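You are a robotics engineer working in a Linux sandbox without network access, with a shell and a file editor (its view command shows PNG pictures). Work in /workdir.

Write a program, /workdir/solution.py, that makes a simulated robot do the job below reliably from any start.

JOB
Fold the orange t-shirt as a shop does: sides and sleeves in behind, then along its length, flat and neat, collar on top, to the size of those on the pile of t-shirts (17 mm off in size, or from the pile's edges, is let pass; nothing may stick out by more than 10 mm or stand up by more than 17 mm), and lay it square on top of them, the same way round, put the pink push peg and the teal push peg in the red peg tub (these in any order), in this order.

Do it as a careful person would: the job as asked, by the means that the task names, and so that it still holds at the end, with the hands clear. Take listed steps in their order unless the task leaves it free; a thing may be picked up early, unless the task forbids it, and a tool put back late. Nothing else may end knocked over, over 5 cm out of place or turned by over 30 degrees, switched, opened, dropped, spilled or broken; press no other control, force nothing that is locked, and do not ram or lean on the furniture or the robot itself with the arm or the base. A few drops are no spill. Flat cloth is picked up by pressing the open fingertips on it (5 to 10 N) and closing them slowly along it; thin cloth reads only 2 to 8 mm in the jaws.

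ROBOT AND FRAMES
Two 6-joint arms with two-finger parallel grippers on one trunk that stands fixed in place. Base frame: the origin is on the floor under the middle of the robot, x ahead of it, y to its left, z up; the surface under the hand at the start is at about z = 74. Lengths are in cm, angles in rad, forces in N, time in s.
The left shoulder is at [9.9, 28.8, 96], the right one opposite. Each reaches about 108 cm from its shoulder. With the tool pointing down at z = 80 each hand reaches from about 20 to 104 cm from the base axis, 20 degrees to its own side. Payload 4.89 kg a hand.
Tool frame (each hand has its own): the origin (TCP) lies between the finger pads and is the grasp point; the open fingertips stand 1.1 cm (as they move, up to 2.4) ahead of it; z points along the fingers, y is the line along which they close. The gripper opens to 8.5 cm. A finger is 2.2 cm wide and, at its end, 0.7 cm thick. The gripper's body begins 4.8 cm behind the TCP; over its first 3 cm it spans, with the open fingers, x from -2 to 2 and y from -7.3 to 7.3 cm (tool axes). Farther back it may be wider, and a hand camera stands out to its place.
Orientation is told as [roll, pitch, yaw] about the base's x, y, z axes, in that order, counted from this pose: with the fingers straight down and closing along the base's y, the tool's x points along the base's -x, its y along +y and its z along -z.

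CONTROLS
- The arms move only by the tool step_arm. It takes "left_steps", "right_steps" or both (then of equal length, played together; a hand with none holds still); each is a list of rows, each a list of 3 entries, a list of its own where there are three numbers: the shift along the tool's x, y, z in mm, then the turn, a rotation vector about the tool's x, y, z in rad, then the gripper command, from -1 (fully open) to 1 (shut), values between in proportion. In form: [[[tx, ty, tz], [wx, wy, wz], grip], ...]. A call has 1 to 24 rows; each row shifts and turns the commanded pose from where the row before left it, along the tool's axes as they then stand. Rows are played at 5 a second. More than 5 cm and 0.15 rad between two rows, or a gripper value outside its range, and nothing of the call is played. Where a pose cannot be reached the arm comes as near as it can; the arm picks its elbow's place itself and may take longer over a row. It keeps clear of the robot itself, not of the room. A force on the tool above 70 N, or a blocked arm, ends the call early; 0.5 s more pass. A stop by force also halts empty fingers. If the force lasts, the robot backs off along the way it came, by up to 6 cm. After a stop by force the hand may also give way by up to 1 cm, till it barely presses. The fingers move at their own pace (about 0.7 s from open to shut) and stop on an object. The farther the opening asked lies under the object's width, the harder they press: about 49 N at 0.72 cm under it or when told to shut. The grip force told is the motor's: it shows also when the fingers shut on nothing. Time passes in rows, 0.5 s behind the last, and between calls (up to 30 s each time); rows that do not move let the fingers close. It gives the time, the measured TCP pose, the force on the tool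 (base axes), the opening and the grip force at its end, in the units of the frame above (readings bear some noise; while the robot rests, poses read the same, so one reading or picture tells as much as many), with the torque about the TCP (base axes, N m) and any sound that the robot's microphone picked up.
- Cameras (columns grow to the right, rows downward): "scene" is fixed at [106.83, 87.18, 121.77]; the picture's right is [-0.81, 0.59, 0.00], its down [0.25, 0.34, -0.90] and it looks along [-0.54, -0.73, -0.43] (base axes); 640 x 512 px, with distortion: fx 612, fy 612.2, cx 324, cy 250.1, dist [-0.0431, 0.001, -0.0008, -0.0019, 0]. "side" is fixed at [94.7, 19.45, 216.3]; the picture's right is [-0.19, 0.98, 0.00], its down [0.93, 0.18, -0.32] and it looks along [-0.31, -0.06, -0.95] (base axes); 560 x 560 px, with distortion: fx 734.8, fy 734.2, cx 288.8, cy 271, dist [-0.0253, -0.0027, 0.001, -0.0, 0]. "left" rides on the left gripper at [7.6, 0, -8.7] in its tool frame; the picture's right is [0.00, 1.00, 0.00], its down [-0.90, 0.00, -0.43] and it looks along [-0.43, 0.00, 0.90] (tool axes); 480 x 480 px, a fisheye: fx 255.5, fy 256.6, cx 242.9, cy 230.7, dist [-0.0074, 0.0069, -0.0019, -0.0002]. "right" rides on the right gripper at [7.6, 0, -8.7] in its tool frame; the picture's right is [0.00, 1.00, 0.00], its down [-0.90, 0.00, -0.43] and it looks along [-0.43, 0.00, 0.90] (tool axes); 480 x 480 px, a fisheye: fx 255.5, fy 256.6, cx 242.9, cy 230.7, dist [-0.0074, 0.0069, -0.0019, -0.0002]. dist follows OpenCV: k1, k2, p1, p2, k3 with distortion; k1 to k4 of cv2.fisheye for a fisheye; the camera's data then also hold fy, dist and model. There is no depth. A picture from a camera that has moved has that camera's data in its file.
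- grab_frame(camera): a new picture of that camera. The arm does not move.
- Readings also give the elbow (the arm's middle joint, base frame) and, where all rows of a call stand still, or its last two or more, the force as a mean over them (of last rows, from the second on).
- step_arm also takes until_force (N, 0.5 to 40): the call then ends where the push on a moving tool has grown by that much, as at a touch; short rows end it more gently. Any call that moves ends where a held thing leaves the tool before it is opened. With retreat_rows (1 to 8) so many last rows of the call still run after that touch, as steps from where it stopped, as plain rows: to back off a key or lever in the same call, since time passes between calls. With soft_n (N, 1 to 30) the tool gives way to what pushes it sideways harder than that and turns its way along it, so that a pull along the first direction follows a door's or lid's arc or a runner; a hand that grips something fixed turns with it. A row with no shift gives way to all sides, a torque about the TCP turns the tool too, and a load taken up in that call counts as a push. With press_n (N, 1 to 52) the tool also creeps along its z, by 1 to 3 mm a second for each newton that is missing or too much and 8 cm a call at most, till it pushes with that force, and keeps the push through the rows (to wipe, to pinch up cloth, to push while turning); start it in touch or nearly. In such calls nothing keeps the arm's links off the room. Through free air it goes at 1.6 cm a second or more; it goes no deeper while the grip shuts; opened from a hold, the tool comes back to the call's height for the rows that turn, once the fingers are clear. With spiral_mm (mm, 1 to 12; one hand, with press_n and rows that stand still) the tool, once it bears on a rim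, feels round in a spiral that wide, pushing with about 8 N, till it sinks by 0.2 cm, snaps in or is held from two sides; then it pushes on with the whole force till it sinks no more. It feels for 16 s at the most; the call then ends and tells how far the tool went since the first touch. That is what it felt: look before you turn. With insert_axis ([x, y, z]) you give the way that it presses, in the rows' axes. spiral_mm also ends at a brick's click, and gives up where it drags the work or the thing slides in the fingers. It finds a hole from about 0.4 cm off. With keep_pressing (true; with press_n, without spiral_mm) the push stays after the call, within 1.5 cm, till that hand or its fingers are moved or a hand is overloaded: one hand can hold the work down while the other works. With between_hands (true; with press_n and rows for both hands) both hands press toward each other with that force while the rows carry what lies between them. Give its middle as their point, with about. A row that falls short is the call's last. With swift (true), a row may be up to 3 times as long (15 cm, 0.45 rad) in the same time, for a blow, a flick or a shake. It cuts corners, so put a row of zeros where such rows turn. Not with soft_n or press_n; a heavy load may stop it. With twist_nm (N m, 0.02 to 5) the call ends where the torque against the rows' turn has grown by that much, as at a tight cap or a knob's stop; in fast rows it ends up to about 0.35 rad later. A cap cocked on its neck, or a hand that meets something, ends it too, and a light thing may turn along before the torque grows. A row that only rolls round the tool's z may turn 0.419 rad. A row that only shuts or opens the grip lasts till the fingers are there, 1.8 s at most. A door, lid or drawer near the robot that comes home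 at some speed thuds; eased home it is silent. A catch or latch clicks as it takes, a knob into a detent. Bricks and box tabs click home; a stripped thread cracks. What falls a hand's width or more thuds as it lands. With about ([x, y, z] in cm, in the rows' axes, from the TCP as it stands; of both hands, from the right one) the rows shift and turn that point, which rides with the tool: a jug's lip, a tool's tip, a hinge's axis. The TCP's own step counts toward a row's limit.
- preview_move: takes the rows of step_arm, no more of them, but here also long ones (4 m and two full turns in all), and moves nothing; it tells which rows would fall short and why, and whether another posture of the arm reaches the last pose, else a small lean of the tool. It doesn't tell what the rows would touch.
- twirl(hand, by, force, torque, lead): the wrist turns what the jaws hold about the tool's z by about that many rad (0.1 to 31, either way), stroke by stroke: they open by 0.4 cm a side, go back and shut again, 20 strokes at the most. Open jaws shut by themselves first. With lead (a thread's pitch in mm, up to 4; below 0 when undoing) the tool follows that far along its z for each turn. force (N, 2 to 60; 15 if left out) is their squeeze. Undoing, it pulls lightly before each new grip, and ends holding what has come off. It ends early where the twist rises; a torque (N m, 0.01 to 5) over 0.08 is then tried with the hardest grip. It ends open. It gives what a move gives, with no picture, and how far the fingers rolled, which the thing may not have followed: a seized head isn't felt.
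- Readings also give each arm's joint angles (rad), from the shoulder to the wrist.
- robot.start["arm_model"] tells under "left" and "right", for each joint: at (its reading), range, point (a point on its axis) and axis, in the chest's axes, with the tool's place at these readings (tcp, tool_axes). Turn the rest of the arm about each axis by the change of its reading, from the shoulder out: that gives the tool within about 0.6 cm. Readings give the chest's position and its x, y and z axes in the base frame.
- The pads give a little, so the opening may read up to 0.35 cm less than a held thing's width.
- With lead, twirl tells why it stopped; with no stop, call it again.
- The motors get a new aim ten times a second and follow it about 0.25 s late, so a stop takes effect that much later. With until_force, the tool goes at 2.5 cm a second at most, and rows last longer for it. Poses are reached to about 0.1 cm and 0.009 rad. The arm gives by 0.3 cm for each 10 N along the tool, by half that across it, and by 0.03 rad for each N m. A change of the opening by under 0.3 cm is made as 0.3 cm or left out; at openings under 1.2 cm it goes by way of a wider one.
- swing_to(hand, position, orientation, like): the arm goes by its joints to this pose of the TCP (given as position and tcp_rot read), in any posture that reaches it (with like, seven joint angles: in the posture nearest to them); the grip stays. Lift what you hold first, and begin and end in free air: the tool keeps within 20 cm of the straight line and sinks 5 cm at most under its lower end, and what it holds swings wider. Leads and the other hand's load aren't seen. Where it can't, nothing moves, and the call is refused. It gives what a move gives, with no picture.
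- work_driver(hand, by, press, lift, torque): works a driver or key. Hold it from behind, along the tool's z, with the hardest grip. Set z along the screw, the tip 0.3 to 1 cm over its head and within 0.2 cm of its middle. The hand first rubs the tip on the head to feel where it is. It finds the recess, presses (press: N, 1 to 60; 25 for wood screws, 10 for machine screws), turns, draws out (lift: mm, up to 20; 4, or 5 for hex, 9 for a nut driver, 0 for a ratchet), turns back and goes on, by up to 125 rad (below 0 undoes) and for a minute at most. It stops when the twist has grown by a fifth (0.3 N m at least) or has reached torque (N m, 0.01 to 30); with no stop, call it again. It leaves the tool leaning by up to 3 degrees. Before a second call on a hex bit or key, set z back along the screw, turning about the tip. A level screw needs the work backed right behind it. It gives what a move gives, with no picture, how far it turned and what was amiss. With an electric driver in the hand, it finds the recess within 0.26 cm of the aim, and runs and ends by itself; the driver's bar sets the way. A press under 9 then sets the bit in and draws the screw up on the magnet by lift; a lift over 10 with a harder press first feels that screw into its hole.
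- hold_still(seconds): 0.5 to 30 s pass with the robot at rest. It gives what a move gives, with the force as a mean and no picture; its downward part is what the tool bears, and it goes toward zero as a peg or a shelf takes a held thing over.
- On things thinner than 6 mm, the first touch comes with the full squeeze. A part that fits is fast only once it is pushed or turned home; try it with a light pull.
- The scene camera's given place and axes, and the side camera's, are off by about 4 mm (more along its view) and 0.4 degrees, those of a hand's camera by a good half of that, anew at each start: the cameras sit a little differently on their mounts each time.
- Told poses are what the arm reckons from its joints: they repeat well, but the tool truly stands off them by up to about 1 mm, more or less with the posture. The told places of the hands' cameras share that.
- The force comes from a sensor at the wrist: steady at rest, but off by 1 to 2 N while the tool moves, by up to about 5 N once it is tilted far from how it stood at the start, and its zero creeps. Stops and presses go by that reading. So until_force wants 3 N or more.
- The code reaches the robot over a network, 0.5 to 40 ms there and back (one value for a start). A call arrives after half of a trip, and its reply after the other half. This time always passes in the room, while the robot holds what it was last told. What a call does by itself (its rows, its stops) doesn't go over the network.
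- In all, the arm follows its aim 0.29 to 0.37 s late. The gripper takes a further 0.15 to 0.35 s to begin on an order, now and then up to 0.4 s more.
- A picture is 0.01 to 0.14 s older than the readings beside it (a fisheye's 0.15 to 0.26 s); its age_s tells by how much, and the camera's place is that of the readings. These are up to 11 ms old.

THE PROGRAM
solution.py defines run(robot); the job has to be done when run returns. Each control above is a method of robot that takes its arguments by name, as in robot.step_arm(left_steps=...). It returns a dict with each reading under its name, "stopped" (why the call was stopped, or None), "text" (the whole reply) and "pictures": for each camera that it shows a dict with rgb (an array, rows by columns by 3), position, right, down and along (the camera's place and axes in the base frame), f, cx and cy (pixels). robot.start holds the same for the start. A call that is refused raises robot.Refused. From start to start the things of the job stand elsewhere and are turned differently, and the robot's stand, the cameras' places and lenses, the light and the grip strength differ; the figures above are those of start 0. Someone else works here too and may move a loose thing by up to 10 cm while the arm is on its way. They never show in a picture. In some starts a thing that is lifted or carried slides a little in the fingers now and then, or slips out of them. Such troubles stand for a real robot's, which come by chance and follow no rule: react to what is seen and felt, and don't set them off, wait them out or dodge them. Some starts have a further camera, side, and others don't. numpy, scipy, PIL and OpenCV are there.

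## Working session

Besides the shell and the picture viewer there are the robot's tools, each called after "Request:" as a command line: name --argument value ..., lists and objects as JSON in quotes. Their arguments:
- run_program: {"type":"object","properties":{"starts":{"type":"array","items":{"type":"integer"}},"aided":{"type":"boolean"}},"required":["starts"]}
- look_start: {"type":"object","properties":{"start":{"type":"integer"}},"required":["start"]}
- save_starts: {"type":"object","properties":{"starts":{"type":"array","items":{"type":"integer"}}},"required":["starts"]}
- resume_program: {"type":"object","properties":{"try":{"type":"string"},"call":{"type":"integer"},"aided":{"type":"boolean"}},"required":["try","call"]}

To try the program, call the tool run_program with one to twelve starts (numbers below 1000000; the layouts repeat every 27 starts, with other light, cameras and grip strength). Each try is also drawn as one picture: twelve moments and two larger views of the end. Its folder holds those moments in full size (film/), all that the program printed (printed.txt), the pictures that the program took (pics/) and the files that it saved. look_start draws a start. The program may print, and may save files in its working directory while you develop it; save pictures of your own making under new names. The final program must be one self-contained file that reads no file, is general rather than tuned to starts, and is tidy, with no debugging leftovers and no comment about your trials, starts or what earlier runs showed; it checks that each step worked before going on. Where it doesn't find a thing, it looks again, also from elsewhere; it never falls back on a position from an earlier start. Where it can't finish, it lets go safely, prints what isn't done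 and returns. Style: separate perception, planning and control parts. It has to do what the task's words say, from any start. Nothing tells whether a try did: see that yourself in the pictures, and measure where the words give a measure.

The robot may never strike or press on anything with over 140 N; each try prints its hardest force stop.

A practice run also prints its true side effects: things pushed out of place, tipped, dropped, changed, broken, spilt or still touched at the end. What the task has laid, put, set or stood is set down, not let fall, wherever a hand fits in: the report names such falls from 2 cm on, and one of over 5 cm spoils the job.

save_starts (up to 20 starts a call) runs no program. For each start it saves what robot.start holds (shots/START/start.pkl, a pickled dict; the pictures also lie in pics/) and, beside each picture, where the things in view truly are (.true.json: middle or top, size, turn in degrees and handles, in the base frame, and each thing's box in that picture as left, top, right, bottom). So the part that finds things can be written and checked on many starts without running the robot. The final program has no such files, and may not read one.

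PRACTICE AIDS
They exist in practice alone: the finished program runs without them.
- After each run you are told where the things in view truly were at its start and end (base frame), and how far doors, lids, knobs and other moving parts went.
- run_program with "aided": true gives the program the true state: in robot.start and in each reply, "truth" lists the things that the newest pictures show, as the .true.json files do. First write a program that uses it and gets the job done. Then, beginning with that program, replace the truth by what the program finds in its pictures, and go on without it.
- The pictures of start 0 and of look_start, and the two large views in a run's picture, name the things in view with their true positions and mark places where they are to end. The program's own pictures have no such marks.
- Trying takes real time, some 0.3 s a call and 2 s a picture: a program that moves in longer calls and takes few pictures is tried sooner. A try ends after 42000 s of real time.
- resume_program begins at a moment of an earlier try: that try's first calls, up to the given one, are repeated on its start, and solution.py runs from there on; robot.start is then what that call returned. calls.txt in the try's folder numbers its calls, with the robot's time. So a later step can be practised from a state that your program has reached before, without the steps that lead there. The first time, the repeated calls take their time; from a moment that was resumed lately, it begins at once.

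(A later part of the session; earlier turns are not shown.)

Request:
save_starts --starts '[73,77,40,51,56,60,61,69,68,62]'

```text
shots/73: start.pkl, pics/000_scene.true.json, pics/000_right.true.json, pics/000_left.true.json, pics/000_side.true.json
shots/77: start.pkl, pics/000_scene.true.json, pics/000_right.true.json, pics/000_left.true.json, pics/000_side.true.json
shots/40: start.pkl, pics/000_scene.true.json, pics/000_right.true.json, pics/000_left.true.json, pics/000_side.true.json
shots/51: start.pkl, pics/000_scene.true.json, pics/000_right.true.json, pics/000_left.true.json, pics/000_side.true.json
shots/56: start.pkl, pics/000_scene.true.json, pics/000_right.true.json, pics/000_left.true.json, pics/000_side.true.json
shots/60: start.pkl, pics/000_scene.true.json, pics/000_right.true.json, pics/000_left.true.json, pics/000_side.true.json
shots/61: start.pkl, pics/000_scene.true.json, pics/000_right.true.json, pics/000_left.true.json, pics/000_side.true.json
shots/69: start.pkl, pics/000_scene.true.json, pics/000_right.true.json, pics/000_left.true.json, pics/000_side.true.json
shots/68: start.pkl, pics/000_scene.true.json, pics/000_right.true.json, pics/000_left.true.json, pics/000_side.true.json
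shots/62: start.pkl, pics/000_scene.true.json, pics/000_right.true.json, pics/000_left.true.json, pics/000_side.true.json
```

```bash
cd /workdir && ls runs && wc -l src/*.py && cat dev/fake3.py && cat dev/build.sh && cat dev/v22.txt
```

```text
003_start0
004_start0
004_start15
005_start25
006_start25
007_start0
007_start13
007_start18
007_start21
007_start5
007_start7
008_start0
008_start13
008_start18
008_start20
008_start21
008_start25
008_start5
008_start7
009_start14
009_start24
012_start113
012_start140
012_start167
012_start194
012_start221
012_start248
012_start275
012_start302
012_start32
012_start5
012_start59
012_start86
013_start0
013_start12
013_start13
013_start16
013_start20
013_start23
013_start32
013_start5
013_start59
013_start7
013_start86
013_start9
014_start5
015_start13
015_start15
015_start21
015_start25
015_start5
015_start7
016_start0
016_start1
016_start13
016_start17
016_start2
016_start20
016_start24
016_start32
016_start5
016_start59
016_start7
016_start9
017_start0
017_start1
017_start13
017_start17
017_start2
017_start20
017_start24
017_start32
017_start5
017_start59
017_start7
017_start9
018_start5
019_start27
019_start28
019_start29
019_start30
019_start33
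019_start34
019_start36
019_start38
019_start39
019_start44
019_start48
019_start49
021_start31
021_start35
021_start37
021_start41
021_start42
021_start43
021_start45
021_start46
021_start50
021_start52
021_start53
021_start63
  130 src/a_base.py
  213 src/b_see.py
  183 src/c_arm.py
  215 src/d_fold.py
  164 src/e_plan.py
  139 src/f_arms.py
  418 src/g_job.py
   47 src/x_dev.py
 1509 total
"""toy stand-in: kinematics, flat-shaded pictures, pushed pile, pegs; fake3.py [-m] [layouts]"""
import sys,pickle,os,numpy as np,importlib.util,time,cv2
sys.path.insert(0,'/workdir/dev'); from layouts import layout; from reach1 import pile_of,EDGE
from scipy.spatial.transform import Rotation as Rot
sp=importlib.util.spec_from_file_location('sol','/workdir/solution.py'); m=importlib.util.module_from_spec(sp); sp.loader.exec_module(m)
m.FAKE=True; Frame,Box=m.Frame,m.Box; R0=np.diag([-1.,1,-1]); MOVE='-m' in sys.argv
COL={'pile':(50,90,200),'tub':(200,30,30),'pink peg':(230,130,190),'teal peg':(30,170,170),'shirt':(230,120,40)}
class Fake:
    class Refused(Exception): pass
    def __init__(s,i):
        s.start=pickle.load(open(f'/workdir/shots/{i}/start.pkl','rb')); L=layout(i%27); L.update(layout(i)); j=i%27; c,y,_=pile_of(j)
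        if j==14: c=[79.7,-42]
        s.T={'pile':Box(Frame(c,np.radians(y)),22.9,18.9,6.2)}; s.edge=EDGE[j]; s.rng=np.random.default_rng(i)
        for n in ('tub','pink peg','teal peg'):
            t=L.get(m.NAMES[n]) or {14:dict(centre=(80,45),yaw=-90),16:dict(centre=(80,45),yaw=-120)}[j]; k=m.KINDS[n]; s.T[n]=Box(Frame(t['centre'],np.radians(t['yaw'])),k.length,k.width,k.top)
        c=np.array(L['orange t-shirt']['own_corners']); s.cloth=Frame((c[0]+c[1])/2,m.bearing(c[0]-c[1])-np.pi/2).world(m.SHIRT); s.stage=0; s.shut=False
        s.cur=dict(s.start); s.t=0; s.P={h:[np.array(s.cur[h+'_position']),Rot.from_euler('xyz',s.cur[h+'_tcp_rot']).as_matrix()@R0,8.5] for h in m.HANDS}
        s.held={}; s.anchor={}; s.home=dict(s.T); s.bad=set(); s.n=0; s.pics=0; s.shuffle=s.rng.integers(3,75) if MOVE else -1; s.slip=MOVE; s.tcloth=0
        s.rays=m.pixel_rays({**s.start['pictures']['left'],'right':(1,0,0),'down':(0,1,0),'along':(0,0,1)})
    def pose(s,h):
        p,R,w=s.P[h]; return m.Pose.from_axes(p+2.4*R[:,2],R,w,0)
    def physics(s):
        Q={h:s.pose(h) for h in m.HANDS}; f=m.fault([Q],margin=-.3)
        if f: s.bad.add(f[:18]+'@%d'%s.stage)
        shut=all(q.width<.1 for q in Q.values())
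        if s.shut and not shut:
            s.stage+=1; fl=s.flip; G=fl.target; R=lambda a,b:np.array([(a,9.3),(b,9.3),(b,-9.3),(a,-9.3)])
            s.cloth=[G.world(m.half_folded(fl.side)),G.world(R(0,43)),G.world(R(19.5,43)),None][min(s.stage,4)-1]
        s.shut=shut
        for h,q in Q.items():
            R=s.P[h][1]
            for n in m.PEGS:
                b=s.T[n]; l=b.frame.local(q.tip)
                if h not in s.held and q.width<1.9 and abs(l[0])<4 and abs(l[1])<1.2 and q.tip[2]<75.7 and not shut: s.held[h]=(n,R.T@(b.frame.o-q.tip),R.T@b.frame.u)
            if h in s.held:
                n,o,u=s.held[h]; o=q.tip+R@o; drop=s.slip and o[2]>76 and s.rng.random()<.05; s.T[n]=s.T[n]._replace(frame=Frame(o,m.bearing(R@u),o[2]))
                if q.width>2.1 or drop:
                    if o[2]>75.2: s.bad.add('slipped' if drop else 'fall %.1f'%(o[2]-74)); s.slip=False
                    del s.held[h]; s.T[n]=s.T[n]._replace(frame=Frame(o,m.bearing(R@u)))
            for n,b in s.T.items():
                inside=n=='tub' and b.distance(q.tip[None,:2])[0]==0
                if n!='pile' and not inside and m.hand_room(q,[b])<-.2 and not(n in m.PEGS and b.distance(q.tip[None,:2])[0]<.3): s.bad.add('hit '+n+'@%d'%s.stage)
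            for _ in range(8):
              for k in (1,-1):
                ahead=R[:,0]*np.sign(R[:2,0]@(s.T['pile'].frame.o-q.tip)[:2])
                p=q.tip-m.shortening(q.width)*R[:,2]+k*(q.width/2+.35)*R[:,1]+1.1*ahead; b=s.T['pile']; F=b.frame; l=F.local(p); pen=np.array([11.45,9.45])-abs(l)
                if p[2]>80 or pen.min()<-.05: s.anchor.pop((h,k),0); continue
                if p[2]>76.3: s.bad.add('pile high')
                a=pen.argmin()
                if (h,k) not in s.anchor: e=l.copy(); e[a]+=np.sign(l[a])*pen[a]; s.anchor[h,k]=e
                r=s.anchor[h,k]; rp=np.array([-r[1],r[0]])/9; f=np.linalg.solve(np.eye(2)+np.outer(rp,rp),l-r)
                if f[a]*r[a]>=0: s.anchor.pop((h,k)); continue
                f[1-a]=np.clip(f[1-a],-abs(f[a]),abs(f[a])); s.T['pile']=b._replace(frame=F.moved(*f,rp@f/9))
        for n in m.PEGS:
            if m.room(s.T['pile'].outline(),[s.T[n]])==0 and s.T[n].frame.o[2]<80: s.bad.add('pile hits '+n)
    def step_arm(s,until_force=None,press_n=None,**kw):
        n=len(kw.get('left_steps') or kw['right_steps']); assert 0<n<=24; stopped=None; s.n+=1
        if s.n==s.shuffle:
            k=s.rng.choice(['tub','pink peg','teal peg','pile']); b=s.T[k]
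            for _ in range(30):
                c=b._replace(frame=Frame(b.frame.o+s.rng.uniform(5,10)*m.heading(s.rng.uniform(0,7)),b.frame.yaw))
                if k not in [x[0] for x in s.held.values()] and m.room(c.outline(),[x for j,x in s.T.items() if j!=k])>2 and c.outline()[:,0].min()>s.edge+1 and (s.cloth is None or m.room(s.cloth,[c])>2): s.T[k]=s.home[k]=c; s.bad.add(f'(moved {k} @{s.stage})'); break
        for i in range(n):
            for h in m.HANDS:
                if h+'_steps' in kw: t,w,g=kw[h+'_steps'][i]; assert np.linalg.norm(t)<=50 and np.linalg.norm(w)<=.15 and abs(g)<=1,(t,w)
            sub=4 if min(s.P[h][0][2] for h in m.HANDS)<82 else 1; old={h:list(v) for h,v in s.P.items()}
            for j in range(1,sub+1):
                for h in m.HANDS:
                    if h+'_steps' in kw:
                        t,w,g=kw[h+'_steps'][i]; p,R,_=old[h]; s.P[h]=[p+R@t/10*j/sub,R@Rot.from_rotvec(np.array(w)*j/sub).as_matrix(),(1-g)*4.25]
                s.physics()
                if until_force and any(s.T[x[0]].frame.o[2]<74+.3*(s.T['tub'].distance(s.T[x[0]].frame.o[None,:2])[0]==0) for x in s.held.values()): stopped='touch'; break
            if stopped: break
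        s.t+=.5+.2*n; s.cur=dict(s.cur,clock=s.t,stopped=stopped,text='')
        for h,(p,R,w) in s.P.items():
            s.cur[h+'_position']=p.round(2).tolist(); s.cur[h+'_tcp_rot']=Rot.from_matrix(R@R0).as_euler('xyz').round(3).tolist(); s.cur[h+'_grip_width']=1.9 if h in s.held else .5 if s.shut else w
        return s.cur
    def grab_frame(s,camera):
        p,R,_=s.P[camera]; s.pics+=1; c=dict(s.start['pictures'][camera],position=p+R@(7.6,0,-8.7),right=R[:,1],down=R@(-.9036,0,-.4285),along=R@(-.4285,0,.9036))
        A=np.array([c['right'],c['down'],c['along']]); d=s.rays@A; sl=d[...,:2]/np.maximum(-d[...,2:],1e-3); g=lambda z:c['position'][:2]+sl*(c['position'][2]-74-z)
        im=np.zeros((480,480,3),'u1'); im[:]=(120,70,90); im[g(0)[...,0]>s.edge]=200
        def draw(P,z,col):
            q=(np.c_[m.along_outline(P,.7),np.full(len(m.along_outline(P,.7)),74+z)]-c['position'])@A.T; r=np.hypot(q[:,0],q[:,1]); th=np.arctan2(r,q[:,2]); th=th*np.polyval([*c['dist'][::-1],1],th**2)
            cv2.fillPoly(im,[np.int32((q[:,:2]/r[:,None]*th[:,None]*(c['f'],c['fy'])+(c['cx'],c['cy']))*16)],col,shift=4)
        if s.cloth is not None: draw(s.cloth,[.3,.4,.5,1.2][s.stage],COL['shirt'])
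        for n in ('pile','tub',*m.PEGS):
            b=s.T[n]
            for z in np.linspace(4.1*(n=='pile'),b.top,5): draw(b.outline(),z+b.frame.o[2]-74,COL[n])
        if s.cloth is None:
            for z in (6.3,7.2,8.2): draw(s.T['pile'].outline(),z,COL['shirt'])
        return {'pictures':{camera:dict(c,rgb=im)}}
os.makedirs('/tmp/fk',exist_ok=True); os.chdir('/tmp/fk'); open('log.txt','w')
for i in [int(a) for a in sys.argv[1:] if a[0]!='-'] or range(27):
    f=Fake(i); m.planned=lambda job,shirt,flip:setattr(f,'flip',flip); t0=time.time(); m.log('=====',i); m.PAR.clear(); m.run(f)
    print(i,'t%.0f calls %d pics %d'%(f.t,f.n,f.pics),'stage',f.stage,'pile %.1f'%m.displacement(f.T['pile'],f.home['pile']),'pegs',[np.round(f.T['tub'].frame.local(f.T[n].frame.o),1).tolist() for n in m.PEGS],sorted(f.bad),'%.0fs'%(time.time()-t0),flush=True)
#!/bin/bash
# build.sh [variants file] [extra source]
cd /workdir; { cat src/[a-g]_*.py src/x_dev.py; if [ -n "$1" ]; then python3 dev/mkvar.py $1; else echo 'VAR=[];KEY=[]'; fi; [ -n "$2" ] && cat $2; } > solution.py; python3 -m py_compile solution.py && wc -l solution.py
[(73,{'N':{'z':.7}}),(77,{'N':{'z':1.1}}),(113,{'N':{'z':.7}}),(40,{'N':{'z':1.1}}),(47,{'N':{'z':.7}}),(51,{'N':{'z':1.1}}),(56,{'N':{'z':.7}}),(60,{'N':{'z':1.1}}),(61,{'N':{'z':.7}}),(69,{'N':{'z':.7}}),(68,{'N':{'z':1.1}}),(62,{'N':{'z':1.1}})]
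```

```bash
cd /workdir && cat src/g_job.py
```

```text
# ================================================================ control: the job

# Pairs of places for the left and the right camera from which the table is searched.
LOOKOUTS = [((60, 32), (62, -38)), ((76, 14), (76, -20)), ((50, 52), (50, -56)), ((78, 46), (78, -52)), ((44, 16), (44, -16))]


class Job:
    """The steps of the job, each checked before the next one."""

    def __init__(self, robot):
        self.arms = Arms(robot)
        self.edge = None
        self.things = {}
        self.cloth = []          # outlines of the table's parts that the shirt takes or will take
        self.home = None         # where the pile stood before it was pushed
        self.kinds = dict(KINDS)
        self.doubted = {}        # where things were last missed

    def boxes(self, *left_out):
        return [box for name, box in self.things.items() if name not in left_out]

    # ------------------------------------------------------------ looking

    def look(self, points, height=26.0):
        """Pictures from above these points (hand -> place)."""
        poses = {hand: vantage(hand, point, height) for hand, point in points.items()}
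        self.arms.travel(fitted(poses) if len(poses) == 2 else poses)
        pictures = self.arms.pictures(points)
        for name, last in self.things.items():
            with suppress(Trouble):
                box = self.find(pictures, name)
                if displacement(box, last) > 3:
                    self.things[name] = box
                    log('noticed', name, box.frame.o)  #D
        return pictures

    def find(self, pictures, name):
        box = find_box(pictures, self.edge, name, self.kinds[name])
        if name in self.things and box.width > 0.75 * box.length:
            last = self.things[name].frame.yaw
            return box._replace(frame=Frame(box.frame.o, last + wrap(box.frame.yaw - last, np.pi / 2)))
        return box

    def search(self, finder):
        """What a finder makes of pictures of the table, taken from more and more places until it succeeds."""
        pictures = []
        for points in LOOKOUTS:
            pictures += self.look(dict(zip(HANDS, points)), 32)
            try:
                return finder(pictures)
            except Trouble as trouble:
                problem = trouble
                log('search', trouble)  #D
        raise problem

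    def survey(self):
        """Finds the table's edge, all loose things and the shirt."""
        def finder(pictures):
            self.edge = table_edge(pictures)
            self.things = {name: find_box(pictures, self.edge, name, kind) for name, kind in KINDS.items()}
            return find_shirt(cloth_outline(pictures, self.edge, 0.3))
        return self.search(finder)

    def locate(self, name):
        """Looks closely at a thing where it was last seen, and for it if it is no longer there."""
        for _ in range(3):
            place = self.things[name].frame.o
            try:
                box = self.find(self.look({nearer_hand(place): place}, 22 + 1.5 * self.kinds[name].top), name)
            except Trouble:
                box = self.search(partial(self.find, name=name))
            self.things[name] = box
            log('located', name, box.frame.o[:2].round(2), round(np.degrees(box.frame.yaw), 1), truth_of(name))  #D
            if np.linalg.norm(box.frame.o - place) < 5:
                break
        return box

    def has_moved(self, name, hand):
        """Whether this hand's camera misses a thing where it was found, unless it has been found there twice."""
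        box, doubted = self.things[name], self.doubted.get(name)
        if shows(self.arms.pictures([hand])[0], self.edge, self.kinds[name], box) or (doubted and displacement(box, doubted) < 1.5):
            return False
        log('moved', name)  #D
        self.doubted[name] = box
        return True

    def measure_shirt(self, guess, height, measure):
        """Measures the shirt's outline with both cameras; if that fails, also from other places."""
        ends = sorted((guess.at(12), guess.at(33)), key=lambda point: point[0])
        far = min(HANDS, key=lambda hand: self.arms.pose(OTHER[hand]).tip[0])
        for back, apart, above in ((6, 9, 26), (2, 15, 32)):
            points = {hand: end + (-back, SIDE[hand] * apart, 0) for hand, end in zip((OTHER[far], far), ends)}
            try:
                return measure(cloth_outline(self.look(points, above), self.edge, height))
            except Trouble as trouble:
                problem = trouble
                log('measure', trouble)  #D
        raise problem

    # ------------------------------------------------------------ the shirt

    def take_cloth(self, fold):
        """Pinches the cloth with both hands; a hand that gets none tries again farther in."""
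        arms, hands = self.arms, HANDS
        arms.move([fold.grip])
        for attempt in (1, 2, 3):
            arms.pinch(hands, fold.slide * fold.inward, 5.5 + 1.5 * attempt)
            hands = [hand for hand in hands if arms.opening(hand) < CLOTH]
            if not hands:
                return
            again = {hand: fold.grip[hand].shifted(0.6 * attempt * fold.inward) for hand in hands}
            arms.move([{hand: arms.pose(hand).shifted(2 * UP) for hand in hands},
                       {hand: pose.shifted(2 * UP) for hand, pose in again.items()}, again])
        raise Trouble("the cloth could not be pinched")

    def fold_over(self, fold, step, tag):
        """Plays a fold from above its grip; returns False if the cloth escaped and was laid back."""
        self.take_cloth(fold)
        show(self, tag + '1', 'left', 'right')  #D
        if not self.arms.lift(fold.lift, 1.5 * step):
            self.arms.let_go()
            return False
        show(self, tag + '2', *ALL)  #D
        self.arms.move(fold.lay, step)
        show(self, tag + '3', *ALL)  #D
        if tag == 'B':  #D
            self.arms.move(fold.release[:4], 3.0); show(self, 'B5', 'left', 'right'); self.arms.move(fold.release[4:], 3.0); show(self, 'B6', *ALL); return True  #D
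        self.arms.move(fold.release, 3.0)
        return True

    def turn_over(self):
        """Lays the shirt on its face with one side folded in; returns how it was laid."""
        shirt = self.survey()
        for _ in range(4):
            shirt = self.measure_shirt(shirt, 0.3, find_shirt)
            outline = shirt.world(SHIRT)
            flip = plan_flip(shirt, self.edge, self.things)
            planned(self, shirt, flip)  #D
            self.cloth = [hull(outline), hull(flip.target.world(half_folded(flip.side)))]
            self.clear(self.cloth[1], PEG_ROOM)
            fold = flip_moves(shirt, flip)
            self.arms.travel(displaced(fold.grip, 11 * UP))
            if not follows(cloth_outline(self.arms.pictures(), self.edge, 0.3), outline):
                shirt = self.survey()
            elif self.fold_over(fold, 2.4, 'A'):
                self.cloth = self.cloth[1:]
                return flip
        raise Trouble("the shirt could not be turned over")

    def turn_in(self, flip):
        """Folds the second side in; returns the shirt's frame."""
        for _ in range(3):
            shirt = self.measure_shirt(flip.target, 0.4, lambda points: measure_half_folded(points, flip.target, flip.side))
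            measured(self, 'A4', shirt)  #D
            fold = plan_flap(shirt, self.boxes(), (1.5, 0.5, -0.9))
            if not fold:
                raise Trouble("the shirt's open side cannot be reached")
            self.arms.travel(displaced(fold.grip, 11 * UP))
            if self.fold_over(fold, 2.0, 'B'):
                return shirt.frame
        raise Trouble("the second side could not be folded in")

    def halve(self, guess):
        """Lays the hem on the collar; returns the frame of the fold."""
        for _ in range(3):
            strip = self.measure_shirt(guess, 0.5, lambda points: measure_strip(points, guess, 35))
            measured(self, 'B4', strip)  #D
            fold = halving_moves(strip, self.edge)
            self.arms.travel(displaced(fold.grip, 11 * UP))
            if self.fold_over(fold, 2.2, 'C'):
                return strip.frame.moved(19.5)
        raise Trouble("the shirt could not be folded along its length")

    def measure_packet(self, guess):
        for hand, height in product(sorted(HANDS, key=lambda hand: distance(hand, guess.o)), (24, 32)):
            pictures = self.look({hand: guess.at(12)}, height)
            try:
                return measure_strip(cloth_outline(pictures, self.edge, 1.2, True), guess, 15), table_edge(pictures)
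            except Trouble as trouble:
                problem = trouble
                log('measure', trouble)  #D
        raise problem

    def take_packet(self, guess, side):
        """Takes the folded shirt at the table's edge and lets it hang; returns the scoop and the pile.
        The hands keep toward the side that was folded first. One that gets too few layers tries farther in."""
        arms, lanes = self.arms, {hand: PAR['T'].get('lane', 7.1) + 0.35 * side * SIDE[hand] for hand in HANDS}
        for attempt, least in enumerate(ALL_LAYERS):
            pile = self.locate("pile")
            packet, edge = self.measure_packet(guess)
            measured(self, 'C4', packet, edge)  #D
            scoop = scoop_moves(packet, edge, lanes, 0.95 + 0.3 * attempt)
            arms.travel(displaced(scoop.approach[0], 11 * UP))
            arms.move(scoop.approach, 3.0)
            show(self, 'T0', *ALL)  #D
            arms.move(scoop.close, 1.0)
            show(self, 'T1', *ALL); log('measured T1', attempt, [arms.opening(h) for h in HANDS])  #D
            thin = [hand for hand in HANDS if arms.opening(hand) < least]
            if not thin and arms.lift(scoop.lift, 3.2):
                return scoop, pile
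            arms.move([*scoop.close[2::-1], *scoop.approach[::-1]], 1.5)
            lanes.update({hand: max(lanes[hand] - 0.8, 5.8) for hand in thin})
        raise Trouble("the folded shirt could not be taken up")

    def lay_on_pile(self, scoop, pile):
        """Lays the hanging shirt on the pile; returns the pile."""
        arms = self.arms
        arms.loads = dict.fromkeys(HANDS, CLOTH)
        arms.move(laying_moves(scoop, pile).bring, 3.2)
        self.aim_frame = pile_top(pile)  #D
        show(self, 'T2', *ALL)  #D
        with suppress(Trouble):
            seen = self.find(arms.pictures(), "pile")
            log('measured T2', displacement(seen, pile))  #D
            if displacement(seen, pile) > 2.5:
                pile = self.things["pile"] = seen
        laying = laying_moves(scoop, pile)
        arms.move(laying.bring, 3.2)
        arms.loads = {}
        arms.move(laying.lay, 2.2)
        show(self, 'T3', *ALL)  #D
        arms.move(laying.release, 3.0)
        self.cloth, self.kinds["pile"] = [], TOPPED_PILE
        return pile

    def smooth(self, rounds):
        """Plays rounds of touches. Each call ends above the next touch, so that the hands come to it straight down."""
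        for touches in rounds:
            self.arms.travel({"left": resting("left"), **touches[0][0]})
            for index, touch in enumerate(touches):
                self.arms.move(touch[1:] + [following[0] for following in touches[index + 1:index + 2]], 3.0)

    def inspect(self, top, tag):
        """Measures the shirt on the pile."""
        self.arms.travel({"left": resting("left")})
        for u in (0, -6, -12):
            pictures = self.look({"right": top.at(u)}, 32)
            try:
                laid_dev(self, top, tag, pictures)  #D
                return measure_laid(cloth_outline(pictures, self.edge, 7.3, True), top)
            except Trouble as trouble:
                problem = trouble
        raise problem

    def neaten(self, top):
        """Smooths the shirt on the pile, again and lower if it is short, and slides it until it lies square."""
        if PAR['N'].get('look', 1): self.inspect(top, 'T4')  #D
        for height in (3.2, 2.5):
            self.smooth(smoothing_moves(top, height))
            laid, lengths = self.inspect(top, 'N%d' % (1 + (height < 3)))
            if min(lengths) > 20.3:
                break
        self.smooth([[spreading(laid, v) for v in (6.3, -6.3)]]); laid, lengths = self.inspect(top, 'N3')  #D
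        for n in range(3):
            if mismatch(laid, top) < 1.0:
                break
            keys = squaring_moves(laid, top)
            self.arms.travel(keys[0])
            for key, step in zip(keys[1:], (3.0, 0.5, 3.0)):
                self.arms.move([key], step)
            laid, lengths = self.inspect(top, 'S%d' % (n + 1))
            self.smooth([[spreading(laid, v) for v in (6.3, -6.3)]]); laid, lengths = self.inspect(top, 'U%d' % (n + 1))  #D
        if mismatch(laid, top) > 1.7 or abs(max(lengths) - KINDS["pile"].length) > 1.7:
            print(f"Not done well: the shirt is {max(lengths):.1f} cm long and lies {mismatch(laid, top):.1f} cm off the pile.")

    # ------------------------------------------------------------ the pile

    def slide_pile(self, miss, enough, fixed):
        """Pushes the pile until miss(pile) is small enough; returns whether it is."""
        for _ in range(6):
            pile = self.locate("pile")
            if miss(pile) <= enough:
                return True
            push = plan_push(pile, miss, self.edge, [self.things["tub"], *fixed])
            if not push:
                break
            self.clear(push.swept, 1.5, push.after._replace(length=pile.length + 16, width=pile.width + 16).outline())
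            self.arms.travel(push.keys[0])
            if not self.has_moved("pile", push.hand):
                self.home = self.home or pile
                self.arms.move(push.keys[1:2], 3.0)
                self.arms.move(push.keys[2:], 1.8)
                self.things["pile"] = push.after
        return False

    def fetch_pile(self, packet):
        self.cloth = [hull(packet.outline())]
        self.slide_pile(out_of_reach, SPARE_REACH, [packet])
        self.clear(self.things["pile"].outline(), 2.0)

    def return_pile(self):
        if self.home and not self.slide_pile(lambda pile: displacement(pile, self.home), 3.0, []):
            print("Not done: the pile is not back in its place.")
        self.home = None

    # ------------------------------------------------------------ the pegs

    def take_peg(self, name, hand):
        """Grips a peg across its middle; returns the grip."""
        arms = self.arms
        arms.travel({OTHER[hand]: resting(OTHER[hand])})
        for _ in range(5):
            grip = peg_grip(hand, self.things[name], self.boxes(name))
            if not grip:
                return None
            arms.travel({hand: reachable(hand, grip.shifted(11 * UP))})
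            if not (self.has_moved(name, hand) or arms.move([{hand: grip.shifted(3 * UP)}, {hand: grip}], until_force=8)):
                arms.move([{hand: grip.opened(PEG_SQUEEZE)}] * 4)
                if arms.opening(hand) > PEG_SQUEEZE + 0.15:
                    arms.loads[hand] = PEG_SQUEEZE + 0.15
                    return grip
                arms.let_go([hand])
            self.locate(name)
        raise Trouble(f"the {name} could not be gripped")

    def carry(self, name, hand, pose):
        """Takes a held peg to above a pose, no higher than it must."""
        now = self.arms.pose(hand)
        way = hull([point[:2] + 5 * heading(yaw)[:2] for point in (now.tip, pose.tip) for yaw in np.arange(8) * np.pi / 4])
        tops = [box.top for box in self.boxes(name) if room(way, [box]) < 4]
        tops += [4.0 for area in self.cloth if cv2.intersectConvexConvex(way, area)[0] > 0]
        level = TABLE + 2.6 + max(tops, default=0.0)
        self.arms.move([{hand: reachable(hand, end.shifted((level - end.tip[2]) * UP))} for end in (now, pose)], 3.0)

    def move_peg(self, name, hand, goal, in_tub=False):
        """Sets a peg down at the goal, or back where it was if the tub is no longer there."""
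        arms = self.arms
        grip, peg = self.take_peg(name, hand), self.things[name]
        if not grip:
            return
        down = holding_at(hand, grip, peg, goal)
        try:
            self.carry(name, hand, down)
            if (in_tub and self.has_moved("tub", hand)) or not self.lower(hand, down):
                goal, down = peg, grip.opened(PEG_SQUEEZE)
                self.carry(name, hand, down)
                self.lower(hand, down)
            self.things[name] = goal
        except Lost:
            self.things[name] = peg._replace(frame=Frame(arms.pose(hand).tip, peg.frame.yaw))
        arms.let_go([hand])

    def lower(self, hand, pose):
        """Lowers a held peg until it touches; returns whether that was about as low as the pose."""
        self.arms.move([{hand: reachable(hand, pose.shifted(-0.8 * UP))}], 1.5, until_force=4)
        return self.arms.pose(hand).tip[2] < pose.tip[2] + 2.8

    def shift_peg(self, name, keep_out):
        """Lays a peg in a free place, from where it can be taken to the tub if there is such a place."""
        peg = self.locate(name)
        hand = nearer_hand(peg.frame.o)
        self.move_peg(name, hand, free_spot(peg, hand, self.things["tub"], self.edge, self.boxes(name), keep_out))
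        self.locate(name)

    def clear(self, area, margin, *keep_out):
        """Takes the pegs out of an area, to places outside some others too."""
        for name in PEGS:
            for attempt in range(4):
                if room(area, [self.things[name]]) >= margin:
                    break
                if attempt == 3:
                    raise Trouble(f"the {name} is in the way")
                self.shift_peg(name, [area, *keep_out, *self.cloth])

    def put_in_tub(self, name):
        for _ in range(7):
            tub = self.locate("tub")
            hand = nearer_hand(tub.frame.o)
            if shows(self.arms.pictures([hand])[0], self.edge, KINDS[name], tub):
                return
            peg = self.locate(name)
            if peg_grip(hand, peg, self.boxes(name)):
                self.move_peg(name, hand, tub_place(peg, tub, self.boxes(name, "tub")), in_tub=True)
            else:
                self.shift_peg(name, [])
        raise Trouble(f"the {name} does not get into the tub")

    # ------------------------------------------------------------ the whole

    def do_shirt(self):
        flip = self.turn_over()
        crease = self.halve(self.turn_in(flip))
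        self.fetch_pile(packet_box(crease.moved(-19.5)))
        self.neaten(pile_top(self.lay_on_pile(*self.take_packet(crease, flip.side))))
        self.return_pile()

    def withdraw(self):
        self.arms.travel({hand: resting(hand) for hand in HANDS})


def attempt(step):
    """Runs a step; returns what went wrong, or None."""
    try:
        step()
    except Trouble as trouble:
        log('TROUBLE', trouble); import traceback; log(traceback.format_exc())  #D
        return str(trouble)
    return None


def run(robot):
    job = Job(robot)
    setup(job)  #D
    steps = [("folding the shirt onto the pile", job.do_shirt)]
    steps += [(f"putting the {name} in the tub", partial(job.put_in_tub, name)) for name in PEGS]
    steps = dev_steps(job, steps)  #D
    for index, (_, step) in enumerate(steps):
        problem = attempt(step)
        if problem:
            print(f"Stopped because {problem}. Not done: {'; '.join(title for title, _ in steps[index:])}.")
            attempt(job.arms.set_down)
            attempt(job.return_pile)
            break
    problem = attempt(job.withdraw)
    if problem:
        print(f"The hands are not back at rest: {problem}.")
```

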